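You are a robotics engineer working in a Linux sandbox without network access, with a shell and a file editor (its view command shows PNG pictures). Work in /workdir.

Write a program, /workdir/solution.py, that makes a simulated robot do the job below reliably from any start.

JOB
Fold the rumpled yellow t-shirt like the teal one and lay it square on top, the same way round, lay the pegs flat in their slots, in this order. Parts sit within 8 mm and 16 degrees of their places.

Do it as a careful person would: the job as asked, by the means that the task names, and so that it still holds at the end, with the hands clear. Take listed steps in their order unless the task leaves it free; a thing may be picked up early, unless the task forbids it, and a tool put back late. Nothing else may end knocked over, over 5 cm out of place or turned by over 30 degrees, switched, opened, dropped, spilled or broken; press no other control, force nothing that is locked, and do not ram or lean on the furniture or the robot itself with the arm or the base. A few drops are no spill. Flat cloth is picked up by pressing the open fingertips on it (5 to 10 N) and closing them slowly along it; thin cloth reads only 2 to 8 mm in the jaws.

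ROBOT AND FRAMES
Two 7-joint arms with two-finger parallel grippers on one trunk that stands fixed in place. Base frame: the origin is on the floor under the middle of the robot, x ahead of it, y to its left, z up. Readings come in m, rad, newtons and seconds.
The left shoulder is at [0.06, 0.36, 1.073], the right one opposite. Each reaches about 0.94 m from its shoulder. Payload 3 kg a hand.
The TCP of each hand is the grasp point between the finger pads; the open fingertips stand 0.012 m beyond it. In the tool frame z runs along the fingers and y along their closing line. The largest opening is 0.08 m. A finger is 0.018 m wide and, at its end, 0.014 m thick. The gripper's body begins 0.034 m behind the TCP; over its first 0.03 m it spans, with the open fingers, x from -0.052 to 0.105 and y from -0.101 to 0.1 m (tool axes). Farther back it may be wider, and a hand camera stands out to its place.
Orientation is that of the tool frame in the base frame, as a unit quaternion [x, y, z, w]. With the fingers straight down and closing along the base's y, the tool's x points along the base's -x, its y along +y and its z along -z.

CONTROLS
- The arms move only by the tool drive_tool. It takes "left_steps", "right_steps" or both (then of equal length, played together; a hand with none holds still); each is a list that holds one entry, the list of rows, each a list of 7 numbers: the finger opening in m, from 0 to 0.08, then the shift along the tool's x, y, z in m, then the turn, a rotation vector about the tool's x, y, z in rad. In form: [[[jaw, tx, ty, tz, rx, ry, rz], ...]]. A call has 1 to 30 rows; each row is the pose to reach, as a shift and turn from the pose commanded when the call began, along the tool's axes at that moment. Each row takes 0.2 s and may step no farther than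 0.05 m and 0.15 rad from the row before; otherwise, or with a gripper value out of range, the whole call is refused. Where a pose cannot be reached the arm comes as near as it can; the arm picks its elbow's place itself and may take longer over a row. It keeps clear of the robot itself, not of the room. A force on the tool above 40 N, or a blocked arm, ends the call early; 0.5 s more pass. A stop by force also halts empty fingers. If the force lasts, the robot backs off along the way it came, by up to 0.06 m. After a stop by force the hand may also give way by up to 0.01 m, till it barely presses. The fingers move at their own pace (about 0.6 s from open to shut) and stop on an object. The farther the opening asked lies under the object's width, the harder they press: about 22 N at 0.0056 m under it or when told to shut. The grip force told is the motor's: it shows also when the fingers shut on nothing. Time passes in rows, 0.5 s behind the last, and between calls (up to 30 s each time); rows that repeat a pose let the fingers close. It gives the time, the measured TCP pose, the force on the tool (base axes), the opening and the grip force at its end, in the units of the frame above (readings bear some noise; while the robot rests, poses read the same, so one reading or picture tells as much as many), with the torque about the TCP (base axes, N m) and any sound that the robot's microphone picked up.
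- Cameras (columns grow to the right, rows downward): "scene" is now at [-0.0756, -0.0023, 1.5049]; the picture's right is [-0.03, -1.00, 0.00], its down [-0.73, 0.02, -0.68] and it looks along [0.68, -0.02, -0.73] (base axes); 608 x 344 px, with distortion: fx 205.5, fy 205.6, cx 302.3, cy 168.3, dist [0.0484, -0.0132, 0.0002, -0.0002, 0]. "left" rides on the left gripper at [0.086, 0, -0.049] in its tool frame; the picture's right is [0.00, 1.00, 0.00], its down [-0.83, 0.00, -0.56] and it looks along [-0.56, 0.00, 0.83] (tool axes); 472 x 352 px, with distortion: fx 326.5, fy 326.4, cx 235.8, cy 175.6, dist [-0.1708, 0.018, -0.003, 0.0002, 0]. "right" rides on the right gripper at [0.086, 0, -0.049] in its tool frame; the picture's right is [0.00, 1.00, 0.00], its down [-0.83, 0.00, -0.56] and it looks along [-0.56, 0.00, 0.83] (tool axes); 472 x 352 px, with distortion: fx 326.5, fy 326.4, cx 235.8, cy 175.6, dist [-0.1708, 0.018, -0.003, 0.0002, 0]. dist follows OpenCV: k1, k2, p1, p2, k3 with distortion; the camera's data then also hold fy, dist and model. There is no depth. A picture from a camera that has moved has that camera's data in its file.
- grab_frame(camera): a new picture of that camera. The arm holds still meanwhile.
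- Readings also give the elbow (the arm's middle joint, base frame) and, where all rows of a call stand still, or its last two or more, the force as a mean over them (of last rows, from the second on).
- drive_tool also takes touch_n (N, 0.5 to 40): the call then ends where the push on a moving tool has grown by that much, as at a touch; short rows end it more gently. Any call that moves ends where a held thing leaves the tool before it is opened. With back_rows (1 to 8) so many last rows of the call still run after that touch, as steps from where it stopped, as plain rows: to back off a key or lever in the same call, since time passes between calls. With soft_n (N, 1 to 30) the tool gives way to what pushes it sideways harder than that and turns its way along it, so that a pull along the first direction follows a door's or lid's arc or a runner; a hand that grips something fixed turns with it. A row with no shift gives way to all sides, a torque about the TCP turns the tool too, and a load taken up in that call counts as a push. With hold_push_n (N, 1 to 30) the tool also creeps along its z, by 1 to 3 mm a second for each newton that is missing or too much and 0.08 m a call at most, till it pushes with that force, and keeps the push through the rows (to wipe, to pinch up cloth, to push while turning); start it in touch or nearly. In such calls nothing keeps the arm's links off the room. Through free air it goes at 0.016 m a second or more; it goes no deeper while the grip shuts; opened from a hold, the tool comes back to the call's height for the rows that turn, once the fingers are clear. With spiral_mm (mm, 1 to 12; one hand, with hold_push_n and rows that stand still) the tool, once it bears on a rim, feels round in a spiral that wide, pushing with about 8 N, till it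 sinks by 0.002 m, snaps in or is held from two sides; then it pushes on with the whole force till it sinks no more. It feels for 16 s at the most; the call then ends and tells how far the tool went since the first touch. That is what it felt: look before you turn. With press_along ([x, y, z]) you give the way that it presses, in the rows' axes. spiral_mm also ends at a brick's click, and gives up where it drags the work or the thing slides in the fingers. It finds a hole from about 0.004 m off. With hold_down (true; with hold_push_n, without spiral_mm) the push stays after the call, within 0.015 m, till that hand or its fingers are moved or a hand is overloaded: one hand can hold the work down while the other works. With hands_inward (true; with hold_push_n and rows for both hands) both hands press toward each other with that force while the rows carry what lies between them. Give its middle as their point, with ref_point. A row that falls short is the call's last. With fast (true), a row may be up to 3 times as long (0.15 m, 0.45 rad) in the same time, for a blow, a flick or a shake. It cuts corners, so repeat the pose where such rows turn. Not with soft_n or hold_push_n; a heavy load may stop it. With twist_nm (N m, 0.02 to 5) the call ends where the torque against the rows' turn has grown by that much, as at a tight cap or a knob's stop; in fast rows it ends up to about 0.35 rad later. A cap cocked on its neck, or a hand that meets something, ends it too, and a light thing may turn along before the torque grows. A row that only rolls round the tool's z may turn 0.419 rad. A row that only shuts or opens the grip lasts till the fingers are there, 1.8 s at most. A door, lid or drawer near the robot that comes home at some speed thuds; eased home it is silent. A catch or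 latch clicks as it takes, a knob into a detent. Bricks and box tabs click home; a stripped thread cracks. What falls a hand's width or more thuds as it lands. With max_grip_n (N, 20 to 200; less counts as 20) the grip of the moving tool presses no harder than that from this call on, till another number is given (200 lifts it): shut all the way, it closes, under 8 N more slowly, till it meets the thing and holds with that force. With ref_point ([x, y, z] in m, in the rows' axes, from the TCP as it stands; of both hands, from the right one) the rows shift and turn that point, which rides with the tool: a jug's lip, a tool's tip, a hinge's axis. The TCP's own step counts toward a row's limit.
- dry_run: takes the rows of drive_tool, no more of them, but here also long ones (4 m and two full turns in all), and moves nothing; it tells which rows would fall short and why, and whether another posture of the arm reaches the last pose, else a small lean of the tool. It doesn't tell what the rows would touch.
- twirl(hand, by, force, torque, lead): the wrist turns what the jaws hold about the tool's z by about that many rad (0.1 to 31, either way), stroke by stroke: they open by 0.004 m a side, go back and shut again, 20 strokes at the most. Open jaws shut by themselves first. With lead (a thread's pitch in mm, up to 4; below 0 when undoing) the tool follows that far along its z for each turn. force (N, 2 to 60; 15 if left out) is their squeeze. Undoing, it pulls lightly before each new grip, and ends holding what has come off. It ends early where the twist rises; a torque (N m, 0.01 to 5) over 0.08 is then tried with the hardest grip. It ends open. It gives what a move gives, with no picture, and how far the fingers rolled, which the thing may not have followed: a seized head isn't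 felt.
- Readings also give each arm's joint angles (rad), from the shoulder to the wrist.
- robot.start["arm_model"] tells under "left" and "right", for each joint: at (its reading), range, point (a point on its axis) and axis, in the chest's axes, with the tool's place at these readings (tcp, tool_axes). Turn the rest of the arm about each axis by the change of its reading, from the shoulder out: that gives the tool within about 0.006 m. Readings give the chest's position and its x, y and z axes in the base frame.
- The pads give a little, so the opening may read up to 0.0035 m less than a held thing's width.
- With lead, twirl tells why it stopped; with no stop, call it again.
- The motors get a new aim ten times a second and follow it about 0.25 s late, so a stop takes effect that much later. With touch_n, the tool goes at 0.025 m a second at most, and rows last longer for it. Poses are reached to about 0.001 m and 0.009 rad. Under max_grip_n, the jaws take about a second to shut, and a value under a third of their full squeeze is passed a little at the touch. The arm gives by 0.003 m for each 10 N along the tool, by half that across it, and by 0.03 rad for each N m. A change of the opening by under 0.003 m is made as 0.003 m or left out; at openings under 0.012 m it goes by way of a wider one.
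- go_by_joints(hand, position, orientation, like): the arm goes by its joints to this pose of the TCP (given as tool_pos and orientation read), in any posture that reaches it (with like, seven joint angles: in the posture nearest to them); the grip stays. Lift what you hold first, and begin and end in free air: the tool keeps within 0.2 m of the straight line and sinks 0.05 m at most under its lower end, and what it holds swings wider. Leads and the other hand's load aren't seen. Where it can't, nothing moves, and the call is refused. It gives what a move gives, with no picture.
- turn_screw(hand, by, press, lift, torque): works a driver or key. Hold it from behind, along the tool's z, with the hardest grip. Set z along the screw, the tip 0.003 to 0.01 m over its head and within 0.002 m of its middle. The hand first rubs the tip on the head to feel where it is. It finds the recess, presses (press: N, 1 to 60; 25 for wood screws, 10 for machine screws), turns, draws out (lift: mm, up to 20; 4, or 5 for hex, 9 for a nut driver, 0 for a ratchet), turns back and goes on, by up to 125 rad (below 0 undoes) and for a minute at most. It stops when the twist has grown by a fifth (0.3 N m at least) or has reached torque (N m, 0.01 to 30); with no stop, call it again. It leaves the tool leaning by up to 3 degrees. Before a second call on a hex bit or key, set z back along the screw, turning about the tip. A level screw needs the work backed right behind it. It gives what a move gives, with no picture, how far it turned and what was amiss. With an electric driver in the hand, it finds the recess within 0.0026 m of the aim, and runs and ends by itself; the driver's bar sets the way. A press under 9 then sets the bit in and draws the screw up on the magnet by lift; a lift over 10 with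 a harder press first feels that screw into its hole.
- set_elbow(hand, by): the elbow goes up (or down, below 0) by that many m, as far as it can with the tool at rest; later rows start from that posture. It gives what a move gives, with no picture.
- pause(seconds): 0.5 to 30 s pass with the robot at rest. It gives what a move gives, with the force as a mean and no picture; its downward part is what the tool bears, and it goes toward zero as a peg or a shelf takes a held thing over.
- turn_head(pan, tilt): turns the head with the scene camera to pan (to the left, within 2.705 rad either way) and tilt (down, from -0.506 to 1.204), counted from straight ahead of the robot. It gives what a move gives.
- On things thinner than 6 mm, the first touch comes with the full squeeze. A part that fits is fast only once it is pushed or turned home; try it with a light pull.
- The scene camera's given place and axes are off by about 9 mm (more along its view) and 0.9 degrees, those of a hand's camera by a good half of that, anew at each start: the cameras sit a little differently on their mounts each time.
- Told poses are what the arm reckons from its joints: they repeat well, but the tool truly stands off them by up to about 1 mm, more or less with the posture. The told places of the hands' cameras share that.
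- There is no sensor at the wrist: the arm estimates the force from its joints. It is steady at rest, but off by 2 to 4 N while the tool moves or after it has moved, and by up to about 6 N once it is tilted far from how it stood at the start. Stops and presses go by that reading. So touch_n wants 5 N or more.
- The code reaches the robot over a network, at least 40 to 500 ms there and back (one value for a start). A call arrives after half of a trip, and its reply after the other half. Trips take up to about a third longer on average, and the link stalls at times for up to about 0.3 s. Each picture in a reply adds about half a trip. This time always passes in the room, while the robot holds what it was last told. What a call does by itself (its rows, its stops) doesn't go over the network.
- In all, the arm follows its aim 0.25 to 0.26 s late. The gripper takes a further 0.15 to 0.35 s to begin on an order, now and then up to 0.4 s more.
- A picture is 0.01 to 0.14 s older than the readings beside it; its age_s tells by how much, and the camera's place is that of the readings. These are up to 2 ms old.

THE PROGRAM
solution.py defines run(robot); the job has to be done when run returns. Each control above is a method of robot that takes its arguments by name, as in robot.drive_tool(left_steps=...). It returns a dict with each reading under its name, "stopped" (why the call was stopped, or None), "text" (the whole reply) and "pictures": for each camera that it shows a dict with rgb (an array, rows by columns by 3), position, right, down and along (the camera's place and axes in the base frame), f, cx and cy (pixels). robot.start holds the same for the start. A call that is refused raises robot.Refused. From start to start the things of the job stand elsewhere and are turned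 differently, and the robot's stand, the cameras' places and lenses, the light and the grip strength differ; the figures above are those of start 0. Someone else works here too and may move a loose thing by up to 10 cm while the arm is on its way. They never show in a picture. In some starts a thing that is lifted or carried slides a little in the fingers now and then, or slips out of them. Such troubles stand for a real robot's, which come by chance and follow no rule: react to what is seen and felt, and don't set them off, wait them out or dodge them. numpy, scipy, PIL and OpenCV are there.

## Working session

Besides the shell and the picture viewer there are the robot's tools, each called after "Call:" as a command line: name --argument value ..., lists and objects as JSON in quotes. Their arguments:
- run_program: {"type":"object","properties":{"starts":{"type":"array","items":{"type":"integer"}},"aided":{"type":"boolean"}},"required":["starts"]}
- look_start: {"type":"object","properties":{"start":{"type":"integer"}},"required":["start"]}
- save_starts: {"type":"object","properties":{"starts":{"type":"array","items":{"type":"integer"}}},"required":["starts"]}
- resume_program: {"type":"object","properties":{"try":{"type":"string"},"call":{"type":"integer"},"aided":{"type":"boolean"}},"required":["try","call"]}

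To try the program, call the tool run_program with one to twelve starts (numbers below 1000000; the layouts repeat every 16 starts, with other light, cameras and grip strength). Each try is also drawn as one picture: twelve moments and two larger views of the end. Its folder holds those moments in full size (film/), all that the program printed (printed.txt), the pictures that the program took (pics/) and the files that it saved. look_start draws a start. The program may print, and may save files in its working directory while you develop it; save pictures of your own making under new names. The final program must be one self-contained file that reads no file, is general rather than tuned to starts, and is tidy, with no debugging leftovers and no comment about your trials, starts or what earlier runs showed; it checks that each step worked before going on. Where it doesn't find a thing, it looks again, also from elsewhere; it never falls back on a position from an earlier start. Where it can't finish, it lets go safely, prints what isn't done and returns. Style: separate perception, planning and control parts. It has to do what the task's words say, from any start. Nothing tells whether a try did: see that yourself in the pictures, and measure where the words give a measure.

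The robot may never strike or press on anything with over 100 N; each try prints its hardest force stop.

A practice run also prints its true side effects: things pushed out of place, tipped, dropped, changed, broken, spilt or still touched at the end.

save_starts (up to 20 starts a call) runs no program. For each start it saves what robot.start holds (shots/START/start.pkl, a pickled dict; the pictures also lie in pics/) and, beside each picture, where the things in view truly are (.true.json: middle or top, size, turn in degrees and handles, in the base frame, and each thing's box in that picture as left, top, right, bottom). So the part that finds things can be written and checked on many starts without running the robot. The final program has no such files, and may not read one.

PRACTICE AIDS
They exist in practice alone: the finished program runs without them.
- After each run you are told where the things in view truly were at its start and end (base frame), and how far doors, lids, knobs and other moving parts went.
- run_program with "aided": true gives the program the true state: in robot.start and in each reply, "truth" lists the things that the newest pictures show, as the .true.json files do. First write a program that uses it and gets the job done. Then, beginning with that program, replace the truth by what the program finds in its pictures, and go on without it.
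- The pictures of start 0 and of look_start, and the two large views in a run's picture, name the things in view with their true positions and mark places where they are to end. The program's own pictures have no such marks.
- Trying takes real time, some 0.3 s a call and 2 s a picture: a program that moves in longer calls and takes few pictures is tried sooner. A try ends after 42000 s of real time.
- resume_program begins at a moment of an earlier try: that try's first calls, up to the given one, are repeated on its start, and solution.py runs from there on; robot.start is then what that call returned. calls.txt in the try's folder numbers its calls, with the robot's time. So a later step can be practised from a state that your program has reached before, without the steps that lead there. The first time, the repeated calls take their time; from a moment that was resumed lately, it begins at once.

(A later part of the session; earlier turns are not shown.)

```bash
cd /workdir && sed -n 136,582p job.py
```

```text
        mask = cv2.morphologyEx(binary_fill_holes(mask).astype(np.uint8), cv2.MORPH_OPEN,
                                self.disc(thinnest))
        _, labels, stats, _ = cv2.connectedComponentsWithStats(mask)
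        areas = stats[1:, cv2.CC_STAT_AREA] * self.grain ** 2
        return [labels == k + 1 for k in np.argsort(-areas) if areas[k] >= least_area]

    def outline(self, blob):
        rings, _ = cv2.findContours(blob.astype(np.uint8), cv2.RETR_EXTERNAL, cv2.CHAIN_APPROX_NONE)
        return self.corner + max(rings, key=len)[:, 0, ::-1] * self.grain

    def tips(self, blob, radius, most):
        """The outline's corners, with the direction into the blob at each.

        At a corner the blob fills no more than the share most of a disc.
        """
        disc = self.disc(2 * radius).astype(np.float32)
        line = self.outline(blob)
        filled = self.sample(cv2.filter2D(blob.astype(np.float32), -1, disc / disc.sum()), line)
        cells, tips = self.xy[blob], []
        for k in np.argsort(filled)[:np.sum(filled < most)]:
            around = line[k] + radius * np.array([unit(a) for a in range(0, 360, 45)])
            in_view = self.sample(self.seen, around).min() > 0.5
            if in_view and all(distance(line[k], tip.xy) > 1.5 * radius for tip in tips):
                inside = cells[distance(cells, line[k]) < 1.5 * radius].mean(0)
                tips.append(Spot(line[k], heading(inside - line[k])))
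        return tips


def box_around(points, near_yaw=0.0):
    """The spot and size of the smallest rectangle round the points, turned nearest to near_yaw."""
    middle, _, turn = cv2.minAreaRect(points.astype(np.float32))
    spot = Spot(np.array(middle, float), near_yaw + wrap(turn - near_yaw, 90))
    return spot, np.ptp(spot.local(points), axis=0)


def rim(size, left=0.0):
    """Points along a rectangle's sides and the outward direction at each."""
    points, normals = [], []
    for normal in np.array([[1, 0], [-1, 0], [0, 1], [0, -1]]):
        along = np.abs(normal[::-1])
        half = along @ size / 2 - 0.002
        for t in np.linspace(-half, half, int(half / 0.001)):
            points.append(normal * np.array(size) / 2 + t * along + [0, left])
            normals.append(normal)
    return np.array(points), np.array(normals, float)


def fit_edges(chart, layer, usable, points, normals, guess, reach, contrast):
    """Shift and turn a model's edges to where the layer falls off along their normals.

    Returns the spot and the share of the usable edges that show there.
    """
    usable, layer = usable.astype(np.float32), layer.astype(np.float32)
    lever = np.abs(points).max()

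    def shown(spot, across):
        ends = [spot.xy + (points + side * across * normals) @ spot.axes() for side in (-1, 1)]
        weight = chart.sample(usable, ends[0]) * chart.sample(usable, ends[1])
        fall = chart.sample(layer, ends[0]) - chart.sample(layer, ends[1])
        return weight @ np.tanh(np.maximum(fall, 0) / contrast) / max(weight.sum(), len(points) / 8)

    best, step = guess, reach / 3
    while step > chart.grain / 8:
        moves = np.arange(-3, 4) * step if best is guess else np.arange(-1, 2) * step
        spots = [Spot(best.xy + [dx, dy], best.yaw + np.degrees(turn / lever))
                 for dx in moves for dy in moves for turn in moves]
        best = max(spots, key=lambda spot: shown(spot, max(step, 1.5 * chart.grain)))
        step *= 0.7
    return best, shown(best, 2 * chart.grain)


def match_cork(charts, reach):
    """For each chart after the first: patches of cork in the first, and their places in it."""
    first, size, margin = charts[0], 10, int(reach / charts[0].grain)
    greys = [chart.rgb.mean(2) for chart in charts]
    greys = [grey - cv2.GaussianBlur(grey, (0, 0), 5) for grey in greys]
    grainy = cv2.blur(np.abs(greys[0]), (7, 7))
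    cork = first.seen & (grainy > 0.4 * np.percentile(grainy[first.seen], 95))
    cork &= cv2.dilate((first.red() | first.teal(-0.05)).astype(np.uint8), first.disc(0.004)) == 0
    cells = range(size + margin, len(cork) - size - margin, 12)
    spots = [(i, j) for i in cells for j in cells
             if cork[i - size:i + size + 1, j - size:j + size + 1].mean() > 0.9]
    matches = []
    for grey in greys[1:]:
        pairs = []
        for i, j in spots:
            patch, area = (image[i - r:i + r + 1, j - r:j + r + 1]
                           for image, r in ((greys[0], size), (grey, size + margin)))
            score = cv2.matchTemplate(area, patch, cv2.TM_CCOEFF_NORMED)
            a, b = np.unravel_index(score.argmax(), score.shape)
            if score[a, b] > 0.7 and 0 < min(a, b) and max(a, b) < 2 * margin:
                peak = [k + (s[2] - s[0]) / (4 * s[1] - 2 * s[0] - 2 * s[2] + 1e-9)
                        for k, s in ((a, score[a - 1:a + 2, b]), (b, score[a, b - 1:b + 2]))]
                pairs.append([first.xy[i, j], first.xy[i, j] + (np.array(peak) - margin) * first.grain])
        matches.append(np.reshape(pairs, (-1, 2, 2)))
    return matches


def find_mount(pictures, mat_xy):
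    """The correction of a hand camera that makes its pictures of the cork mat agree, or None.

    Each picture also gets a small correction of its own, for the error of the arm.
    """
    spread = np.repeat([[0.003, 0.0055]] + [[0.0004, 0.0006]] * len(pictures), 3, axis=1)

    def corrected(values):
        mount, *own = values.reshape(spread.shape) * spread
        return [View(picture, mount + extra) for picture, extra in zip(pictures, own)]

    def misfit(values):
        views = corrected(values)
        gaps = [views[0].points(a, MAT_Z) - views[k].points(b, MAT_Z) for k, a, b in pairs]
        return np.r_[np.arcsinh(np.concatenate(gaps).ravel() / 0.0004), values]

    values = np.zeros(spread.size)
    for reach in (0.025, 0.004):
        told = corrected(values)
        matches = match_cork([Chart(view, MAT_Z, mat_xy, 0.21) for view in told], reach)
        pairs = [(k, told[0].pixels(m[:, 0], MAT_Z), told[k].pixels(m[:, 1], MAT_Z))
                 for k, m in enumerate(matches, 1) if len(m) >= 10]
        if len(pairs) < 2:
            return None
        values = least_squares(misfit, values, max_nfev=15).x
    return values[:6] * spread[0] if np.median(np.abs(misfit(values))) < 1 else None


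def yellow_blob(view, z=CLOTH_Z, middle=(0.76, -0.05), radius=0.38):
    """The chart of a view and the shirt in it, or None for the shirt."""
    chart = Chart(view, z, middle, radius)
    closed = cv2.morphologyEx(chart.yellow().astype(np.uint8), cv2.MORPH_CLOSE, chart.disc(0.003))
    blobs = chart.blobs(closed, 0.0005, 0.003)
    return chart, blobs[0] if blobs else None


def find_sleeves(view):
    """The corners of cloth that stick out farthest to the left and to the right."""
    chart, blob = yellow_blob(view)
    tips = [] if blob is None else sorted(chart.tips(blob, 0.015, 0.41), key=lambda tip: tip.xy[1])
    if len(tips) < 2 or distance(tips[0].xy, tips[-1].xy) < 0.17:
        return None
    return {"left": tips[-1], "right": tips[0]}


def corner_is_there(view, tip):
    """Whether a close view still shows this corner of cloth."""
    chart, blob = yellow_blob(view, middle=tip.xy, radius=0.06)
    return blob is not None and any(distance(other.xy, tip.xy) < 0.028
                                    for other in chart.tips(blob, 0.012, 0.42))


def straight_edge(line, across, span):
    """The outline's outermost edge in the direction across, within span along it.

    Returns a spot on it that faces outwards, and how far the edge strays from straight.
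    """
    frame = Spot(np.zeros(2), across)
    out, along = frame.local(line).T
    marks = [t for t in np.arange(*sorted(span), 0.005) if np.any(np.abs(along - t) < 0.003)]
    if len(marks) < 8:
        return frame, np.inf
    edge = np.array([out[np.abs(along - t) < 0.003].max() for t in marks])
    slope, offset = np.polyfit(marks, edge, 1)
    stray = np.percentile(np.abs(edge - np.polyval([slope, offset], marks)), 90)
    middle = np.mean(span)
    return Spot(frame.at(offset + slope * middle, middle), across - np.degrees(np.arctan(slope))), stray


def print_middle(chart, blob):
    """The middle of the blue part of the print on the shirt's front, or None."""
    hull = cv2.convexHull(cv2.findNonZero(blob.astype(np.uint8)))
    within = cv2.fillConvexPoly(np.zeros(blob.shape, np.uint8), hull, 1) > 0
    blue = chart.blobs(within & (chart.yellowness < -0.1), 0.0004, 0.005)
    return chart.xy[blue[0]].mean(0) if blue else None


def find_hem(view):
    """The middle of the hem, facing the collar, if the shirt lies open and face up."""
    chart, blob = yellow_blob(view)
    if blob is None or print_middle(chart, blob) is None:
        return None
    line = chart.outline(blob)
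    near = line[:, 0].min()
    sides = [straight_edge(line, 90, (-near - 0.04, -near - 0.18)),
             straight_edge(line, -90, (near + 0.04, near + 0.18))]
    (left, _), (right, _) = sides
    hem, stray = straight_edge(line, 180, (-left.xy[1] + 0.03, -right.xy[1] - 0.03))
    width = distance(left.xy, right.xy)
    square = all(abs(wrap(side.yaw - hem.yaw + 90, 180)) < 8 and off < 0.008 for side, off in sides)
    if not square or stray > 0.008 or abs(width - SHIRT_SIZE[1]) > 0.025:
        return None
    hem = Spot(hem.xy, wrap(hem.yaw + 180))
    return Spot(hem.at(0, hem.local((left.xy + right.xy) / 2)[1]), hem.yaw)


HalfFold = namedtuple("HalfFold", "edge length")


def find_half_fold(view):
    """The shirt folded in half with its collar to the right, or None.

    edge is the point of the fold in line with the neck, facing the collar, and
    length runs from there to the collar's points.
    """
    chart, blob = yellow_blob(view)
    front = None if blob is None else print_middle(chart, blob)
    if front is None:
        return None
    line = chart.outline(blob)
    fold, stray = straight_edge(line, 90, (-front[0] - 0.11, -front[0] + 0.09))
    fold = Spot(fold.xy, fold.yaw - 180)
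    line, middle = fold.local(line), fold.local(front)[1]
    collar = [line[distance(line, [0.27, middle + side * COLLAR_WIDTH / 2]).argmin()] for side in (-1, 1)]
    length, neck = np.mean(collar, axis=0)
    if stray > 0.008 or not 0.212 < length < 0.265:
        return None
    return HalfFold(Spot(fold.at(0, (neck + middle) / 2), fold.yaw), length)


def find_board(view, guess):
    """The board under the pile, whichever shirt lies on top; guess is a spot near it."""
    chart = Chart(view, BOARD_Z, guess.xy, 0.33, 0.0015)
    cloth = chart.teal(-0.25) | chart.yellow()
    guesses = [guess]
    for blob in chart.blobs(cloth, 0.02, 0.01):
        top, _ = box_around(chart.xy[blob])
        lift = (PILE_Z - BOARD_Z) / (view.place[2] - BOARD_Z)
        guesses.append(Spot(top.xy + (view.place[:2] - top.xy) * lift, top.yaw))
    covered = cv2.dilate((cloth | chart.red()).astype(np.uint8), chart.disc(0.003)) > 0
    fits = [fit_edges(chart, chart.blue, chart.seen & ~covered, *rim(np.multiply(BOARD_SIZE, scale)),
                      spot, 0.024, 0.15) for spot in guesses for scale in (0.97, 1.0, 1.03)]
    board, shown = max(fits, key=lambda fit: fit[1])
    return board if shown > 0.6 else None


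Garment = namedtuple("Garment", "spot outline")


def folded_shirt(line):
    """A folded shirt from its outline, facing one of its two ends."""
    box, size = box_around(line)
    if size[0] < size[1]:
        box = Spot(box.xy, box.yaw + 90)
    along = box.xy @ unit(box.yaw)
    left, _ = straight_edge(line, box.yaw + 90, (-along - 0.07, -along + 0.07))
    right, _ = straight_edge(line, box.yaw - 90, (along - 0.07, along + 0.07))
    axis = Spot((left.xy + right.xy) / 2, (left.yaw + right.yaw) / 2)
    ahead = axis.local(line)[:, 0]
    return Garment(Spot(axis.at((ahead.max() + ahead.min()) / 2), axis.yaw), line)


def turned_round(shirt):
    return shirt._replace(spot=Spot(shirt.spot.xy, wrap(shirt.spot.yaw + 180)))


def find_teal(view, middle):
    """The teal shirt, facing the end that its neck is cut out of."""
    chart = Chart(view, PILE_Z - 0.01, middle, 0.25)
    blobs = chart.blobs(chart.teal(-0.15), 0.025, 0.004)
    if not blobs:
        return None
    shirt = folded_shirt(chart.outline(blobs[0]))
    ahead, aside = shirt.spot.local(shirt.outline).T
    ends = ahead[np.abs(aside) < 0.02]
    return turned_round(shirt) if ends.size and ends.max() > -ends.min() else shirt


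def find_folded_yellow(view, middle):
    """The yellow shirt on the pile, if its front shows, facing the end away from its print."""
    chart, blob = yellow_blob(view, PILE_Z + 0.015, middle, 0.25)
    front = None if blob is None else print_middle(chart, blob)
    if front is None:
        return None
    shirt = folded_shirt(chart.outline(blob))
    return turned_round(shirt) if shirt.spot.local(front)[0] > 0 else shirt


def lies_square(top, under):
    """Whether a folded shirt faces the same way as the one under it, with their edges together."""
    edges = [np.percentile(under.spot.local(shirt.outline), [2, 98], axis=0) for shirt in (top, under)]
    return np.abs(edges[0] - edges[1]).max() < 0.03 and abs(wrap(top.spot.yaw - under.spot.yaw)) < 16


def find_holder(view, guess=None):
    """The peg holder, facing along its slots; guess is where it was seen last."""
    reach = 0.003
    if guess is None:
        chart = Chart(view, HOLDER_Z, (0.78, 0.28), 0.3)
        for blob in chart.blobs(cv2.blur(chart.teal(0.0).astype(np.float32), (5, 5)) > 0.5, 0.008, 0.004):
            spot, size = box_around(chart.xy[blob])
            if size[0] > size[1]:
                spot, size = Spot(spot.xy, wrap(spot.yaw + 90, 180)), size[::-1]
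            if np.abs(size - HOLDER_SIZE).max() < 0.025:
                guess, reach = spot, 0.009
    if guess is None:
        return None
    chart = Chart(view, HOLDER_Z, guess.xy, 0.11, 0.0004)
    rims = [rim(SLOT_SIZE, left) for left in slot_offsets()]
    points, normals = (np.concatenate(part) for part in zip(*rims))
    pegs = cv2.dilate(chart.red().astype(np.uint8), chart.disc(0.002)) > 0
    holder, shown = fit_edges(chart, chart.green, chart.seen & ~pegs, points, -normals,
                              guess, reach, 0.5)
    within = chart.seen & ~pegs & np.all(2 * np.abs(holder.local(chart.xy)) < HOLDER_SIZE, axis=-1)
    return holder if shown > 0.12 and chart.teal(0.08)[within].sum() > 0.35 * within.sum() else None


def slot_offsets():
    return (np.arange(SLOTS) - (SLOTS - 1) / 2) * SLOT_PITCH


Peg = namedtuple("Peg", "spot floor")


def peg_shape(yaw, slant, grain):
    """A peg's two legs as they show at this slant, in a chart at half their height."""
    half = int(0.06 / grain)
    shape = np.zeros((2 * half + 1,) * 2, np.uint8)
    for side, z in product((-1, 1), np.linspace(-0.5, 0.5, 9) * PEG_HEIGHT):
        leg = [Spot(slant * z, yaw).at(end * (PEG_LENGTH / 2 - 0.001), side * left)
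               for end, left in ((1, 0), (1, 0.004), (-1, PEG_WIDTH / 2), (-1, PEG_WIDTH / 2 - 0.003))]
        cv2.fillConvexPoly(shape, np.round(np.array(leg)[:, ::-1] / grain + half).astype(np.int32), 1)
    return shape.astype(np.float32)


def part_pegs(chart, patch, slant):
    """Lay pegs on a red patch of several, each where it covers the most that is left."""
    shapes = {yaw: peg_shape(yaw, slant, chart.grain) for yaw in range(0, 360, 4)}
    size, cells = len(shapes[0]), np.argwhere(patch)
    low, high = cells.min(0), cells.max(0) + size
    gain = np.pad(np.where(patch, 1, -0.5), size // 2)[low[0]:high[0], low[1]:high[1]].astype(np.float32)
    for _ in range(SLOTS):
        scores = {yaw: cv2.matchTemplate(gain, shape, cv2.TM_CCORR) / shape.sum() for yaw, shape in shapes.items()}
        yaw = max(scores, key=lambda yaw: scores[yaw].max())
        if scores[yaw].max() < 0.35:
            return
        i, j = np.unravel_index(scores[yaw].argmax(), scores[yaw].shape)
        gain[i:i + size, j:j + size] *= 1 - shapes[yaw]
        yield Spot(chart.xy[low[0] + i, low[1] + j], wrap(yaw, 180))


def find_pegs(view, middle, radius, holder):
    """The pegs in view, each with the height of what it lies on."""
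    z = MAT_Z + PEG_HEIGHT / 2
    chart = Chart(view, z, middle, radius, max(0.0005, radius / 400))
    joined = cv2.morphologyEx(chart.red().astype(np.uint8), cv2.MORPH_CLOSE, chart.disc(0.003))
    grainy = np.abs(chart.blue - cv2.GaussianBlur(chart.blue, (0, 0), 0.003 / chart.grain))
    pegs = []
    for blob in chart.blobs(joined, 0.0003, 0.0015):
        axis = np.linalg.eigh(np.cov(chart.xy[blob].T))[1][:, 1]
        frame = Spot(chart.xy[blob].mean(0), wrap(heading(axis), 180))
        near, far = (cv2.dilate(blob.astype(np.uint8), chart.disc(d)) > 0 for d in (0.012, 0.03))
        floor = foot = MAT_Z if np.median(grainy[far & ~near]) > 0.025 else TABLE_Z
        if np.all(2 * np.abs(holder.local(frame.xy)) < HOLDER_SIZE):
            floor, foot = SLOT_Z, HOLDER_Z
        top, pixels = floor + PEG_HEIGHT, view.pixels(chart.outline(blob), z)
        lower, upper = (frame.local(view.points(pixels, height)) for height in (foot, top))
        low, high = np.maximum(lower.min(0), upper.min(0)), np.minimum(lower.max(0), upper.max(0))
        if np.any(high - low > [PEG_LENGTH + 0.012, PEG_WIDTH + 0.007]):
            for spot in part_pegs(chart, blob, (frame.xy - view.place[:2]) / (view.place[2] - z)):
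                xy = view.points(view.pixels(spot.xy, z), (foot + top) / 2)[0]
                pegs.append(Peg(Spot(xy, spot.yaw), floor))
        elif high[0] - low[0] > 0.7 * PEG_LENGTH:
            pegs.append(Peg(Spot(frame.at(*(low + high) / 2), frame.yaw), floor))
    return pegs


def find_held_peg(view, grasp, foot_z):
    """Where the middle of the peg in the jaws is, told by the end nearer to the camera."""
    chart = Chart(view, foot_z, grasp.at(-0.03), 0.035, 0.00025)
    ahead, left = np.moveaxis(grasp.local(chart.xy), -1, 0)
    window = (np.abs(left) < 0.014) & (ahead < -0.012)
    blobs = chart.blobs(chart.red() & window, 0.00002, 0.001)
    held = sum(blob for blob in blobs if ahead[blob].max() > -0.016)
    if not np.any(held):
        return None
    end = np.percentile(ahead[held > 0], 0.5)
    sides = np.percentile(left[(held > 0) & (ahead < end + 0.004)], [1, 99])
    return grasp.at(end + PEG_LENGTH / 2 - 0.001, sides.mean())


def spring_height(views, holder, slot):
    """How high the bright spring of the peg in a slot is above that of one lying flat, from two views."""
    z, dots, slants = SLOT_Z + PEG_HEIGHT, [], []
    for view in views:
        chart, seen = Chart(view, z, slot.xy, 0.014, 0.0004), find_holder(view, holder)
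        if seen is None or chart.red().mean() < 0.1:
            return np.inf
        white = cv2.GaussianBlur(chart.rgb.min(2), (0, 0), 0.001 / chart.grain)
        by_peg = cv2.dilate(chart.red().astype(np.uint8), chart.disc(0.006)) > 0
        peak = np.unravel_index((white * by_peg * (chart.redness > -0.03)).argmax(), white.shape)
        dot = chart.xy[(white > 0.75 * white[peak]) & (distance(chart.xy, chart.xy[peak]) < 0.005)].mean(0)
        dots.append(dot - seen.at(*holder.local(slot.xy)))
        slants.append((dot - view.place[:2]) / (view.place[2] - z))
    apart = slants[0] - slants[1]
    return (dots[0] - dots[1]) @ apart / (apart @ apart)


def slot_spots(holder):
    """The slots from left to right."""
    return [Spot(holder.at(0, left), holder.yaw) for left in slot_offsets()[::-1]]


Survey = namedtuple("Survey", "holder empty seated loose")


def survey_pegs(view):
    """The holder, the numbers of its empty slots, the pegs in slots by number and the others, or None."""
    holder = find_holder(view)
    if holder is None:
        return None
    empty, seated, loose = set(range(SLOTS)), {}, []
    for peg in find_pegs(view, holder.at(-0.1), 0.3, holder):
        turn = wrap(peg.spot.yaw - holder.yaw, 180)
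        gaps = np.abs([slot.local(peg.spot.xy) for slot in slot_spots(holder)])
        if peg.floor == SLOT_Z:
            empty -= set(np.flatnonzero(gaps[:, 1] < PEG_WIDTH + abs(unit(turn)[1]) * PEG_LENGTH / 2))
        within = np.flatnonzero(np.all(gaps < [0.012, 0.008], axis=1))
        if within.size and abs(turn) < 14:
            seated[within[0]] = peg
        else:
            loose.append(peg)
    if not loose and len(seated) < SLOTS:
        return None
    return Survey(holder, sorted(empty), seated, sorted(loose, key=lambda peg: (-peg.floor, -peg.spot.xy[1])))


# ------------------------------------------------------------------ planning

SIDES = {"left": 1, "right": -1}

# Spreading: how far inside its tip each sleeve is pinched, and how far to the left of that.
SLEEVE_BITE = {"left": (0.016, 0.0), "right": (0.017, 0.005)}
# Halving: the pinches' distance from the hem and from each other, and the x at which the shirt is laid.
FOLD_LINE, FOLD_SPAN, HALF_X = 0.207, 0.28, 0.668
# Holding the halved shirt: the pinches' distance from the neck's line, the difference in that
# between them, the first one's distance from the fold, and their distance from each other.
HOLD_LINE, HOLD_SKEW, HOLD_MARGIN, HOLD_SPAN = 0.080, 0.010, 0.018, 0.146
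# Piling: the hands' leans, and how far the left one, which is rolled, goes lower and aside.
LEFT_LEAN, RIGHT_LEAN, LEFT_DROP, LEFT_SLACK = 12, 4, 0.012, 0.008
# Piling: the allowance for the cloth's drift, and how far left of the pile's middle the hands let go.
PILE_AHEAD, PILE_LEFT, PILE_TURN, PILE_END = 0.009, -0.008, -1, 0.066
# The board: where both hands reach it, how much of a sideways move is steered, and the lever that turns it.
WORK_SPOT, STEERED_SHARE, TURNING_LEVER = Spot(np.array([0.695, -0.215]), -6.0), 0.5, 0.015
# The pegs: the fingertips' height over their floor, and the lengths of a nudge.
PEG_GRIP, NUDGES = 0.008, (0.025, 0.04)
# The pegs: the opening round one on the mat and on the holder, and the least opening with one in the jaws.
PEG_OPENING, SLOT_OPENING, PEG_HELD = 0.032, 0.025, 0.008
```

```bash
cd /workdir && sed -n 582,898p job.py
```

```text
class Pose(namedtuple("Pose", "place axes")):
    """A hand's grasp point and its axes."""

    def shifted(self, x, y, z):
        return Pose(self.place + [x, y, z], self.axes)

    def raised(self, height):
        return self.shifted(0, 0, height)

    def withdrawn(self, length):
        return Pose(self.place - length * self.axes[:, 2], self.axes)

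    def leant(self, towards, angle, pivot):
        """Turned about a level axis through the pivot, so that the fingers point more towards a yaw."""
        turn = Rotation.from_rotvec(np.append(unit(towards - 90), 0) * angle, degrees=True).as_matrix()
        return Pose(pivot + turn @ (self.place - pivot), turn @ self.axes)


def pose_at(xy, z, yaw=0.0, lean=0.0, roll=0.0):
    """A hand that points down, with its camera on the side away from yaw.

    Its fingers lean ahead, towards yaw, and roll to the right of that.
    """
    turn = Rotation.from_euler("ZXY", [yaw, -roll, 180 - lean], degrees=True)
    return Pose(np.array([*xy, z]), turn.as_matrix())


def tips_at(xy, z, yaw, lean):
    """A hand whose fingertips come down to the height z."""
    lower_edge = FINGER_WIDTH / 2 * abs(np.sin(np.radians(lean)))
    return pose_at(xy, z + lower_edge, yaw, lean).withdrawn(TIP_LENGTH)


def aimed_at(xy, z, yaw, lean, away):
    """A hand whose camera looks at a point from this far away."""
    target = pose_at(xy, z, yaw, lean)
    return Pose(target.place - target.axes @ (CAMERA_AXIS * away + CAMERA_PLACE), target.axes)


def stretch(hand, pose):
    """How far the arm must reach from its shoulder to its wrist."""
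    wrist = pose.withdrawn(WRIST_BACK).place - SHOULDER[hand]
    along = wrist @ pose.axes[:, 2]
    return np.hypot(along, np.sqrt(max(wrist @ wrist - along ** 2, 0)) - WRIST_ASIDE)


def within_reach(hand, pose):
    """The pose, leant away from the shoulder as little as the arm's length allows."""
    outwards = heading(pose.place - SHOULDER[hand])
    leans = np.arange(0, 46, 2)
    options = [pose.leant(outwards, lean, pose.place) for lean in leans]
    return options[np.argmin(np.maximum([stretch(hand, option) for option in options], ARM_REACH) + 0.0004 * leans)]


def both_hands(line, z, span, left, right, drop=0.0):
    """Both hands on a line that points from the right hand to the left one.

    left and right give each hand's yaw from that line, its lean and its roll;
    the left hand is lower by drop.
    """
    return {hand: within_reach(hand, pose_at(line.at(SIDES[hand] * span / 2), z - lower, line.yaw + yaw, *tilt))
            for hand, (yaw, *tilt), lower in (("left", left, drop), ("right", right, 0))}


def splayed(poses):
    """The same grasp points with the right wrist leant away from the left arm."""
    return {**poses, "right": poses["right"].leant(90, 9, poses["right"].place)}


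def rows_between(start, goal, step, turn=0.13):
    """The number of rows that a move needs."""
    angle = Rotation.from_matrix(start.axes.T @ goal.axes).magnitude()
    return int(max(distance(start.place, goal.place) / step, angle / turn, 0.01) - 0.001) + 1


def between(start, goal, share):
    turn = Rotation.from_matrix(start.axes.T @ goal.axes).as_rotvec() * share
    return Pose(start.place + (goal.place - start.place) * share,
                start.axes @ Rotation.from_rotvec(turn).as_matrix())


def in_small_steps(start, path, step):
    """A path of poses for one or both hands, filled in so that each step fits in one row."""
    rows = []
    for goal in path:
        count = max(rows_between(start[hand], goal[hand], step) for hand in goal)
        rows += [{hand: between(start[hand], goal[hand], k / count) for hand in goal}
                 for k in range(1, count + 1)]
        start = goal
    return rows


REST = {"left": pose_at((0.68, 0.27), 1.02, 0, -15), "right": pose_at((0.62, -0.45), 1.08, 0, -15)}
MAT_VIEWS = [REST["left"], pose_at((0.66, 0.20), 1.10, 0, -10), pose_at((0.70, 0.32), 1.10, 0, -10)]
HEAP_VIEWS = [pose_at((0.63, -0.04), 1.04, -15, -10), pose_at((0.60, 0.02), 1.12, -20, -10)]
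OPEN_VIEWS = [pose_at((0.54, -0.02), 1.12, 0, -10), pose_at((0.58, -0.05), 1.14, 0, -12)]
HALF_VIEWS = [pose_at((0.60, 0.05), 1.08, 0, -15), pose_at((0.62, 0.01), 1.04, 0, -18)]
PILE_VIEWS = [pose_at((0.56, -0.12), 1.10, -8, -12), pose_at((0.56, -0.08), 1.14, -15, -8)]


def board_views(board):
    y = max(board.xy[1], -0.45)
    return [pose_at((0.62, y), 1.08, 0, -15), pose_at((0.64, y + 0.05), 1.14, 0, -15),
            pose_at((0.66, y - 0.05), 1.12, 0, -12)]


def calibration_views(mat_xy):
    return [aimed_at(mat_xy, MAT_Z, 0, -15, 0.36), aimed_at(mat_xy, MAT_Z, -45, 10, 0.15),
            aimed_at(mat_xy, MAT_Z, 45, 10, 0.15), aimed_at(mat_xy - [0, 0.12], MAT_Z, 45, 10, 0.36)]


def sleeve_grips(sleeves):
    grips = {}
    for hand, tip in sleeves.items():
        xy = tip.at(*SLEEVE_BITE[hand])
        grips[hand] = within_reach(hand, tips_at(xy, TABLE_Z, heading(xy - SHOULDER[hand][:2]), 18))
    return grips


def spreading_path(grips):
    """Lift the shirt clear by its sleeves, open it and draw it face up over the table's edge."""
    path = [{hand: grip.shifted(-0.04, 0.03 * SIDES[hand], 0.095) for hand, grip in grips.items()}]
    for x, z, span, toe, lean in [(0.58, 1.15, 0.36, 25, 15), (0.48, 1.12, 0.43, 25, 10),
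                                  (0.50, 0.98, 0.43, 25, 10), (0.66, 0.86, 0.43, 15, 10),
                                  (0.876, 0.80, 0.42, 5, 25)]:
        line = Spot(np.array([x, -0.06]), 90)
        path.append(both_hands(line, z, span, (-90 - toe, lean), (-60 + toe, lean)))
    return path


def halving_grips(hem, nearer=0.0):
    """A pinch near each side of the shirt, half way up."""
    return both_hands(Spot(hem.at(FOLD_LINE - nearer), hem.yaw + 90), TABLE_Z + 0.015, FOLD_SPAN, (0, 0), (0, 0))


def halving_paths(hem):
    """Lift the shirt so that it hangs in half and give it a quarter turn; then lay it front up."""
    def stage(xy, z, yaw, left, right):
        return both_hands(Spot(np.array(xy), yaw), z, FOLD_SPAN - 0.003, (0, *left), (0, *right))

    lift = [stage(hem.at(FOLD_LINE - 0.02), 0.90, hem.yaw + 90, (0, 0), (0, 0)),
            stage((0.70, -0.05), 1.08, 90, (0, 0), (0, 0)),
            stage((0.675, -0.05), 1.08, 45, (0, 0), (10, 0)),
            stage((HALF_X, -0.07), 1.04, 0, (10, 19), (18, 2))]
    lay = [stage((HALF_X, -0.075), 0.96, 0, (10, 22), (16, 10)),
           stage((HALF_X, 0.04), 0.84, 0, (10, 17), (15, 22)),
           stage((HALF_X, 0.15), 0.775, 0, (10, 10), (15, 25))]
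    return lift, lay


def holding_grips(fold, lift=0.0):
    """Two pinches through both halves, along the line of the far side fold."""
    line = Spot(fold.edge.at(HOLD_MARGIN + HOLD_SPAN / 2, HOLD_LINE),
                fold.edge.yaw + 180 - np.degrees(HOLD_SKEW / HOLD_SPAN))
    return both_hands(line, TABLE_Z + 0.019 + lift, HOLD_SPAN, (180, 8), (0, 8))


def piling_paths(fold, pile):
    """Carry the hanging shirt over the pile; then lower it, first to the right and back again.

    Going right lays the free side face down along the pile's left edge, and
    coming back turns the front over it, while the held side folds under.
    """
    def stage(xy, z, yaw, roll, drop=0.0):
        return both_hands(Spot(np.array(xy), yaw), z, HOLD_SPAN, (180, LEFT_LEAN, roll), (0, RIGHT_LEAN), drop)

    def over(left, height, roll, turn=0, flat=0.0):
        ahead, hanging_skew = HOLD_MARGIN + HOLD_SPAN / 2 - fold.length / 2, HOLD_SKEW * (1 - flat)
        turn += np.degrees((LEFT_SLACK * roll / 50 + HOLD_SKEW * flat) / HOLD_SPAN)
        return stage(pile.at(ahead, left + LEFT_SLACK / 2), PILE_Z + height - hanging_skew / 2,
                     pile.yaw + 180 - turn, roll, LEFT_DROP - hanging_skew)

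    pile = Spot(pile.at(PILE_AHEAD, PILE_LEFT), pile.yaw + PILE_TURN)
    carry = [holding_grips(fold._replace(edge=Spot(fold.edge.at(0, -0.03), fold.edge.yaw)), 0.16),
             stage((0.72, 0.05), 1.13, 100, 0), stage((0.71, -0.01), 1.17, 135, 25),
             over(0.15, 0.358, 50, 25)]
    out = [over(0.0875, 0.273, 55, 8), over(0.0275, 0.213, 50), over(-0.1325, 0.163, 45),
           over(-0.0925, 0.168, 45)]
    back = [over(-0.036, 0.149, 45, flat=0.2), over(0.019, 0.108, 45, flat=0.5),
            over(PILE_END - 0.01, 0.064, 40, flat=0.9), over(PILE_END, 0.036, 40, flat=1)]
    return carry, out, back


def smoothing_path(left, right):
    """How the opened hands leave the pile; the right one strokes its pinch flat towards the edge."""
    return [{"left": left.withdrawn(back), "right": right.shifted(0, aside, up)}
            for back, aside, up in ((0.03, 0.032, 0.001), (0.06, 0.045, 0.06))]


def board_course(start, goal, side):
    """The spots that the board passes when pushed to its left (side 1) or right, and where to push it.

    It slides sideways only while it turns, so half of that way is steered like a cart's.
    """
    share, shift = np.linspace(0, 1, 21), goal.xy - start.xy
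    turn, length = wrap(goal.yaw - start.yaw, 180), np.linalg.norm(shift)
    drift = np.clip(wrap(heading(shift) - 90 * side - start.yaw - turn / 2), -40, 40)
    yaws = start.yaw + turn * share + STEERED_SHARE * drift * np.pi / 2 * np.sin(np.pi * share)
    way = length * cumulative_trapezoid(unit(yaws + 90 * side).T, share, axis=0, initial=0)
    way += np.outer(share, shift - way[-1])
    lever = np.tan(np.radians(drift)) * (1 - STEERED_SHARE) * BOARD_SIZE[1] / 2
    lever += TURNING_LEVER * np.radians(turn) / length
    return [Spot(start.xy + xy, yaw) for xy, yaw in zip(way, yaws)], np.clip(-lever, -0.06, 0.06)


def next_board_spot(board, goal, side):
    """Where the next push should leave the board: half way, at the goal, or back for a new run."""
    ahead, left = goal.local(board.xy)
    if abs(ahead) > 0.02 + abs(left) / 2:
        return Spot(goal.at(ahead / 2, -0.13 * side), goal.yaw)
    return board_course(board, goal, side)[0][10] if abs(left) > 0.2 else goal


def pushing_paths(start, goal):
    """How the open right hand comes to the board's long edge, and how it pushes it to the goal."""
    def behind(spot, gap=0.0):
        edge = Spot(spot.xy, spot.yaw + 90 * side)
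        return tips_at(edge.at(-BOARD_SIZE[1] / 2 - lead - gap, offset), TABLE_Z + 0.001, edge.yaw - 180 * side, lean)

    side, lean, lead = (1, -8, FINGER_WIDTH / 2) if start.local(goal.xy)[1] > 0 else (-1, -28, 0.002)
    course, offset = board_course(start, goal, side)
    while offset * side < 0.085 and max(stretch("right", behind(spot)) for spot in course) > ARM_REACH + 0.008:
        offset += 0.002 * side
    come = [within_reach("right", behind(course[0], gap).raised(height))
            for gap, height in ((-0.06, 0.16), (0.027 - lead, 0.075), (0.027 - lead, 0.015))]
    return come, [behind(course[0], 0.025 - lead)] + [behind(spot) for spot in course]


def leaving_path(pose):
    """How the right hand draws back from the board's edge and rises above the pile."""
    clear = pose.withdrawn(0.06)
    return [within_reach("right", clear), within_reach("right", clear.raised(0.09))]


def peg_lean(holder):
    """The least lean of the left hand at which it reaches all slots."""
    for lean in (10, 13, 16, 19):
        if all(stretch("left", peg_pose(slot, SLOT_Z, lean)) < ARM_REACH + 0.005 for slot in slot_spots(holder)):
            return lean
    raise Trouble("the peg holder is out of reach")


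def peg_pose(spot, floor, lean):
    """The left hand round a peg that lies on this floor."""
    return tips_at(spot.xy, floor + PEG_GRIP, spot.yaw, lean)


def seating_path(slot, held, lean):
    """Dip the peg's near end into the slot, draw it against the near wall and level it.

    held is where the peg's middle lies, ahead and left of the fingertips.
    """
    def stage(ahead, height, tilt):
        middle = Spot(slot.at(ahead), slot.yaw)
        pose = peg_pose(Spot(middle.at(*-held), slot.yaw), SLOT_Z + height, lean)
        return pose.leant(slot.yaw, tilt, np.append(middle.at(-PEG_LENGTH / 2), SLOT_Z + height))

    return [stage(0.005, 0.01, 8), stage(0.005, 0.002, 8), stage(-0.0011, 0.002, 8), stage(-0.001, 0.0016, 0)]


def things_around(peg, survey):
    """The spots and sizes of the holder and of the other loose pegs."""
    pegs = [(other.spot, np.array([PEG_LENGTH, PEG_WIDTH])) for other in survey.loose if other is not peg]
    return [(survey.holder, np.array(HOLDER_SIZE))] + pegs


def clearance(xy, things):
    return min(np.max(np.abs(spot.local(xy)) - size / 2) for spot, size in things)


def spare_spot(peg, survey):
    """The place on the mat where this peg has the most room on both sides."""
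    things = things_around(peg, survey)
    spots = [Spot(survey.holder.at(ahead, left), survey.holder.yaw)
             for ahead in (-0.12, -0.22) for left in (0, 0.02, -0.02, 0.04, -0.04, 0.06, -0.06)]
    return max(spots, key=lambda spot: min(clearance(spot.at(*corner), things)
                                           for corner in product((-0.025, 0.025), (-0.03, 0, 0.03))))


def free_grasp(peg, survey):
    """How far from a peg's middle both fingers come down clear of other things, or None."""
    if peg.floor == SLOT_Z:
        return 0.0
    ahead, left = np.concatenate([peg.spot.local(spot.xy + rim(size)[0] @ spot.axes())
                                  for spot, size in things_around(peg, survey)]).T
    beside = ahead[np.abs(left) < PEG_OPENING / 2 + FINGER_THICKNESS + 0.001]
    return next((offset for offset in (0.0, 0.008, -0.008, 0.015, -0.015, 0.021, -0.021, 0.027, -0.027)
                 if np.all(np.abs(beside - offset) > FINGER_WIDTH / 2 + 0.003)), None)


def nudging_path(survey):
    """Where the shut fingers start and end a push that parts crowded pegs.

    A peg that lies across others on the holder is swept off them to the right.
    On the mat, a peg is pushed out lengthwise: the one that gains the most room unhindered.
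    """
    def ends(peg, way, side, length):
        return [peg.spot.at(way * (gone - (PEG_LENGTH + FINGER_WIDTH) / 2), side) for gone in (-0.008, length)]

    def merit(push):
        peg, way, _, length = push
        things, front = things_around(peg, survey), peg.spot.at(way * (PEG_LENGTH / 2 + length))
        rooms = [clearance(xy, things) - FINGER_THICKNESS for xy in ends(*push)]
        hindrance = min(0, *rooms, clearance(front, things), front[0] - TABLE_EDGE_X)
        return 4 * hindrance + sum(clearance(peg.spot.at(way * (length + t)), things) for t in (0, 0.02))

    peg, lean = survey.loose[0], peg_lean(survey.holder)
    if peg.floor == SLOT_Z:
        middle, floor = Spot(peg.spot.xy, survey.holder.yaw), SLOT_Z + PEG_HEIGHT + 0.003 - PEG_GRIP
        return [peg_pose(Spot(middle.at(0, left), middle.yaw), floor, lean) for left in (0.05, -0.005)]
    push = max(product(survey.loose, (1, -1), (0, 0.009, -0.009), NUDGES), key=merit)
    return [peg_pose(Spot(xy, push[0].spot.yaw), push[0].floor, lean) for xy in ends(*push)]


# ------------------------------------------------------------------- control
```

```bash
cd /workdir && sed -n 898,1260p job.py; cat build.sh; ls src
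```

```text
# ------------------------------------------------------------------- control

class Arms:
    """Drives the hands and their cameras; raises Trouble where a move does not arrive."""

    def __init__(self, robot):
        self.robot, self.readings = robot, dict(robot.start)
        self.jaws = dict.fromkeys(HANDS, WIDE)
        self.mounts = dict.fromkeys(HANDS, np.zeros(6))

    def pose(self, hand):
        turn = Rotation.from_quat(self.readings[hand + "_orientation"])
        return Pose(np.array(self.readings[hand + "_tool_pos"]), turn.as_matrix())

    def opening(self, hand):
        return self.readings[hand + "_opening"]

    def play(self, rows, shares=None, **options):
        """One call; each row has a pose for each hand, and shares scale the openings row by row."""
        steps = {}
        for hand in rows[0]:
            now = self.pose(hand)
            steps[hand + "_steps"] = [[
                [self.jaws[hand] * share, *(now.axes.T @ (row[hand].place - now.place)),
                 *Rotation.from_matrix(now.axes.T @ row[hand].axes).as_rotvec()]
                for row, share in zip(rows, shares or [1] * len(rows))]]
        self.readings.update(self.robot.drive_tool(**steps, **options))

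    def follow(self, path, step=0.045, **options):
        """Go through a list of poses by hand; where the arms meet, go on with the right wrist leant away."""
        splays = 0
        while path:
            rows = in_small_steps({hand: self.pose(hand) for hand in path[0]}, path, step)
            rows, path = rows[:23], rows[23:]
            self.play(rows, **options)
            gaps = [max(distance(self.pose(hand).place, goal.place) for hand, goal in row.items()) for row in rows]
            if self.readings["stopped"] or gaps[-1] > 0.02:
                if "other arm" not in self.readings["text"] or len(rows[0]) == 1 or splays == 2:
                    raise Trouble(f"a move did not arrive ({self.readings['stopped'] or 'out of reach'})")
                here = {hand: self.pose(hand) for hand in HANDS}
                path, splays = [splayed(row) for row in [here] + rows[np.argmin(gaps):] + path], splays + 1

    def move(self, hand, *poses, **options):
        self.follow([{hand: pose} for pose in poses], **options)

    def feel(self, hand, *poses):
        """Go through the poses slowly; tells whether the hand came there without meeting anything."""
        self.play(in_small_steps({hand: self.pose(hand)}, [{hand: pose} for pose in poses], 0.005), touch_n=7)
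        return distance(self.pose(hand).place, poses[-1].place) < 0.0025

    def grip(self, **openings):
        self.jaws.update(openings)
        self.play([{hand: self.pose(hand) for hand in openings}])

    def pinch(self, grips, opening, push, least=EMPTY):
        """Press the open fingertips on the cloth and close them along it; returns the hands that missed."""
        self.jaws.update(dict.fromkeys(grips, opening))
        for heights in ([0.06], [0.012, 0.003]):
            self.follow([{hand: grip.raised(height) for hand, grip in grips.items()} for height in heights])
        self.play([{hand: self.pose(hand) for hand in grips}] * 3, [1, 0.5, 0], hold_push_n=push)
        self.jaws.update(dict.fromkeys(grips, 0.0))
        return [hand for hand in grips if self.opening(hand) < least]

    def carry(self, path, step=0.045):
        """Follow a path with cloth in both hands."""
        self.follow(path, step)
        if min(map(self.opening, HANDS)) < EMPTY:
            raise Trouble("the shirt slipped out of a hand")

    def picture(self, hand, pose=None):
        self.move(hand, *[pose or self.pose(hand)] * 3)
        return self.robot.grab_frame(camera=hand)["pictures"][hand]

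    def look(self, hand, pose=None):
        return View(self.picture(hand, pose), self.mounts[hand])

    def search(self, hand, poses, what, find, *hints):
        """Look from one pose after the other until find gives something."""
        for pose in poses:
            found = find(self.look(hand, within_reach(hand, pose)), *hints)
            if found is not None:
                return found
        raise Trouble(f"cannot see {what}")

    def rest(self, hand):
        """Bring an empty hand back from anywhere, with the arm in the posture it began in."""
        goal = REST[hand]
        self.readings.update(self.robot.go_by_joints(
            hand=hand, position=goal.place.tolist(), like=self.robot.start[hand + "_joint angles"],
            orientation=Rotation.from_matrix(goal.axes).as_quat().tolist()))

    def let_go(self):
        """Lower whatever the hands hold over the table, open them and clear them away."""
        held = {hand: self.pose(hand) for hand in HANDS if self.jaws[hand] == 0}
        if held:
            inward = max(0, TABLE_EDGE_X + 0.1 - np.mean([pose.place[0] for pose in held.values()]))
            down = max(0, min(pose.place[2] for pose in held.values()) - PILE_Z - 0.05)
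            with suppress(Trouble):
                self.follow([{hand: within_reach(hand, pose.shifted(inward, 0, z)) for hand, pose in held.items()}
                             for z in (0, -down)], 0.03)
            self.grip(**dict.fromkeys(held, 0.03))
        poses = {hand: self.pose(hand) for hand in HANDS}
        with suppress(Trouble):
            self.follow([{hand: pose.raised(max(0, 0.96 - pose.place[2])) for hand, pose in poses.items()}])
        self.grip(left=WIDE, right=WIDE)
        for hand in sorted(HANDS, key=lambda hand: poses[hand].place[0]):
            with suppress(self.robot.Refused):
                self.rest(hand)


# ----------------------------------------------------------------------- job

def calibrate(arms):
    """Find how the left camera really sits on its hand."""
    arms.follow([REST])
    holder = arms.search("left", MAT_VIEWS, "the peg holder", find_holder)
    for back in (0.15, 0.12):
        mat_xy = holder.at(-back)
        mount = find_mount([arms.picture("left", pose) for pose in calibration_views(mat_xy)], mat_xy)
        if mount is not None:
            arms.mounts["left"] = mount
            return


def take_cloth(arms, tries, what):
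    """Pinch with both hands; one that misses goes on to the next try of grips, opening and push."""
    missed = HANDS
    for grips, opening, push in tries:
        missed = arms.pinch({hand: grips[hand] for hand in missed}, opening, push)
        if not missed:
            return
    raise Trouble(f"cannot pinch {what}")


def spread_shirt(arms):
    """Lay the shirt out face up, by its sleeves; returns its hem."""
    sleeves = arms.search("left", HEAP_VIEWS, "the sleeves", find_sleeves)
    grips = sleeve_grips(sleeves)
    arms.jaws.update(left=0.035, right=0.035)
    arms.follow([{hand: grip.shifted(-0.05, 0.02 * SIDES[hand], 0.16) for hand, grip in grips.items()}])
    if not all(corner_is_there(arms.look(hand), sleeves[hand]) for hand in HANDS):
        raise Trouble("the sleeves are not where they were")
    take_cloth(arms, [(grips, 0.035, 7), (grips, 0.04, 10)], "the sleeves")
    arms.carry(spreading_path(grips))
    arms.grip(left=0.04, right=0.04)
    arms.jaws["left"] = WIDE
    arms.follow([{hand: arms.pose(hand).shifted(-0.04, 0, 0.12) for hand in HANDS},
                 {"left": OPEN_VIEWS[0], "right": pose_at((0.60, -0.38), 1.0)}])
    return arms.search("left", OPEN_VIEWS, "the shirt lying open", find_hem)


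def halve_shirt(arms, hem):
    """Fold the open shirt in half, with its collar to the right."""
    take_cloth(arms, [(halving_grips(hem), 0.04, 8), (halving_grips(hem, 0.004), 0.045, 10),
                      (halving_grips(hem, 0.012), 0.055, 10)], "the shirt's sides")
    lift, lay = halving_paths(hem)
    arms.carry(lift)
    arms.carry(lay, 0.03)
    arms.grip(left=0.03, right=0.03)
    arms.follow([{hand: arms.pose(hand).shifted(0, 0.015, 0.08) for hand in HANDS}])
    arms.jaws.update(left=WIDE, right=WIDE)
    arms.move("right", Pose(np.array([0.50, 0.0, 0.88]), arms.pose("right").axes),
              pose_at((0.55, -0.2), 1.0, 0, -15), REST["right"])
    return arms.search("left", HALF_VIEWS, "the shirt folded in half", find_half_fold)


def fold_in_half(arms):
    for attempt in range(3):
        try:
            hem = find_hem(arms.look("left", OPEN_VIEWS[0])) if attempt else None
            return halve_shirt(arms, hem or spread_shirt(arms))
        except Trouble:
            if attempt == 2:
                raise
            arms.let_go()


def look_for_board(arms, guess):
    return arms.search("right", board_views(guess), "the pile", find_board, guess)


def push_board(arms, board, target):
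    """One push; it ends early where the board resists."""
    come, push = pushing_paths(board, target)
    try:
        arms.move("right", *come)
        with suppress(Trouble):
            arms.move("right", *push, step=0.016, touch_n=20)
        arms.move("right", *leaving_path(arms.pose("right")))
    except Trouble:
        arms.let_go()


def slide_board(arms, board, goal):
    """Push the board by its edge, with the pile on it, looking after each push."""
    side = np.sign(goal.xy[1] - board.xy[1])
    for _ in range(6):
        if distance(board.xy, goal.xy) < 0.025 and abs(wrap(board.yaw - goal.yaw)) < 14:
            return
        target = next_board_spot(board, goal, side)
        push_board(arms, board, target)
        board = look_for_board(arms, target)
    raise Trouble("the pile's board does not come to its place")


def take_by_hold_line(arms):
    """Pinch the halved shirt through both halves; returns it as it lay."""
    for opening, push in ((0.07, 7), (0.075, 10), (0.08, 10)):
        fold = arms.search("left", HALF_VIEWS, "the shirt folded in half", find_half_fold)
        arms.move("left", pose_at((0.70, 0.16), 0.95, -20))
        arms.follow([{"left": pose_at((0.74, 0.16), 0.92, -50), "right": pose_at((0.70, -0.12), 0.95, 45)}])
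        if not arms.pinch(holding_grips(fold), opening, push, BOTH_HALVES):
            return fold
        arms.grip(left=opening, right=opening)
        arms.follow([holding_grips(fold, 0.1)])
        arms.move("right", pose_at((0.70, -0.2), 0.98, 45), REST["right"])
    raise Trouble("cannot pinch both halves of the shirt")


def lay_on_pile(arms):
    """Fold the sides of the halved shirt under while laying it on the teal one."""
    arms.move("right", pose_at((0.60, -0.48), 1.0))
    teal = arms.search("left", PILE_VIEWS, "the teal shirt", find_teal, WORK_SPOT.xy)
    fold = take_by_hold_line(arms)
    carry, out, back = piling_paths(fold, teal.spot)
    arms.carry(carry)
    arms.carry(out, 0.035)
    arms.carry(back, 0.03)
    arms.grip(left=0.025, right=0.025)
    arms.follow(smoothing_path(*map(arms.pose, HANDS)), 0.02)
    arms.jaws.update(left=WIDE, right=WIDE)
    arms.move("left", pose_at((0.54, 0.10), 1.0))
    arms.move("right", pose_at((0.70, -0.25), 1.0, 100), pose_at((0.60, -0.48), 1.0, 45))
    if not lies_square(arms.search("left", PILE_VIEWS, "the folded shirt", find_folded_yellow, teal.spot.xy), teal):
        raise Trouble("the folded shirt does not lie square on the teal one")


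def fold_shirt(arms):
    fold_in_half(arms)
    home = look_for_board(arms, Spot(np.array([0.75, -0.47]), 0.0))
    try:
        slide_board(arms, home, WORK_SPOT)
        lay_on_pile(arms)
    except Trouble:
        arms.let_go()
        raise
    finally:
        arms.move("left", REST["left"])
        slide_board(arms, look_for_board(arms, WORK_SPOT), home)
        arms.move("right", REST["right"])


def take_peg(arms, peg, survey, lean):
    """Pick up a peg, aiming anew from just above it."""
    arms.jaws["left"] = 0.06
    view = arms.look("left", peg_pose(peg.spot, peg.floor, lean).raised(0.06))
    spot = next((other.spot for other in find_pegs(view, peg.spot.xy, 0.09, survey.holder)
                 if distance(other.spot.xy, peg.spot.xy) < 0.01), None)
    if spot is None:
        raise Trouble("a peg is not where it was")
    grasp = peg_pose(Spot(spot.at(free_grasp(peg, survey)), spot.yaw), peg.floor, lean)
    arms.jaws["left"] = SLOT_OPENING if peg.floor == SLOT_Z else PEG_OPENING
    arms.move("left", grasp.raised(0.06), grasp.raised(0.04), grasp.raised(0.022))
    if not arms.feel("left", grasp):
        raise Trouble("the fingers met something beside a peg")
    arms.grip(left=0.0)
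    if not PEG_HELD < arms.opening("left") < 0.023:
        raise Trouble("a peg was missed")
    arms.move("left", grasp.raised(0.035))
    if arms.opening("left") < PEG_HELD:
        raise Trouble("a peg slipped")


def seat_peg(arms, holder, number, lean):
    """Lay the held peg in a slot and let go; where it does not go in, it stays held and False is returned."""
    slot = slot_spots(holder)[number]
    above = peg_pose(slot, HOLDER_Z + 0.005, lean)
    arms.move("left", peg_pose(Spot(slot.at(-0.09), slot.yaw), HOLDER_Z + 0.021, lean), above.raised(0.016))
    if not arms.feel("left", above):
        return False
    view = arms.look("left")
    tips = Spot(arms.pose("left").withdrawn(-TIP_LENGTH).place[:2], slot.yaw)
    peg, holder = find_held_peg(view, tips, HOLDER_Z + 0.005), find_holder(view, holder)
    if peg is None or holder is None:
        return False
    over, *dip = seating_path(slot_spots(holder)[number], tips.local(peg), lean)
    arms.move("left", over)
    if not arms.feel("left", *dip):
        return False
    arms.grip(left=SLOT_OPENING - 0.002)
    arms.move("left", dip[-1].raised(0.02))
    return True


def lies_flat(arms, holder, number):
    """Whether the peg in this slot lies on its floor, told from two sides."""
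    slot = slot_spots(holder)[number]
    seat = peg_pose(slot, SLOT_Z, peg_lean(holder))
    views = [arms.look("left", seat.shifted(0, aside, 0.06)) for aside in (0.035, -0.035)]
    return abs(spring_height(views, holder, slot)) < 0.002


def move_peg(arms, peg, survey):
    """Bring a peg to the first empty slot; one that lies askew on the holder goes on the mat first."""
    lean = peg_lean(survey.holder)
    take_peg(arms, peg, survey, lean)
    if peg.floor < SLOT_Z and survey.empty and seat_peg(arms, survey.holder, survey.empty[0], lean):
        return
    if arms.opening("left") < PEG_HELD:
        raise Trouble("a peg slipped")
    spare = peg_pose(spare_spot(peg, survey), MAT_Z + 0.001, lean)
    arms.move("left", arms.pose("left").raised(0.025), spare.raised(0.04), spare.raised(0.025))
    arms.feel("left", spare)
    arms.grip(left=PEG_OPENING)
    arms.move("left", spare.raised(0.05))


def nudge_peg(arms, survey):
    start, end = nudging_path(survey)
    arms.jaws["left"] = 0.0
    arms.move("left", start.raised(0.08), start.raised(0.022))
    if arms.feel("left", start):
        arms.move("left", end, step=0.008, touch_n=12)
    arms.move("left", arms.pose("left").raised(0.05))


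def lay_pegs(arms):
    """Survey and move a peg until all lie flat; what fails twice gives way to the next thing to try."""
    flat, failures = set(), 0
    for _ in range(5 * SLOTS):
        arms.jaws["left"] = WIDE
        survey = arms.search("left", MAT_VIEWS, "the pegs and their holder", survey_pegs)
        try:
            flat = {number for number in survey.seated if number in flat or lies_flat(arms, survey.holder, number)}
            if len(flat) == SLOTS:
                return arms.move("left", REST["left"])
            pegs = [peg for number, peg in survey.seated.items() if number not in flat]
            pegs += [peg for peg in survey.loose if free_grasp(peg, survey) is not None]
            choice = failures // 2 % (len(pegs) + bool(survey.loose))
            if choice < len(pegs):
                move_peg(arms, pegs[choice], survey)
            else:
                nudge_peg(arms, survey)
            failures = 0
        except Trouble:
            failures += 1
            arms.grip(left=min(arms.opening("left") + 0.008, WIDE))
            arms.move("left", arms.pose("left").raised(0.05))
    raise Trouble("not all pegs lie in their slots")


def run(robot):
    arms = Arms(robot)
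    for name, step in (("checking the camera", calibrate), ("folding the shirt", fold_shirt),
                       ("laying the pegs in their slots", lay_pegs)):
        try:
            step(arms)
        except (Trouble, robot.Refused) as trouble:
            print(f"Not done: {name}: {trouble}.")
            arms.let_go()
#!/bin/bash
cd /workdir; python3 - <<'PY'
import glob
open('job.py','w').write('\n\n'.join(open(f).read() for f in sorted(glob.glob('src/*.py'))))
PY
1_head.py
2_perception.py
3_planning.py
4_control.py
5_job.py
```

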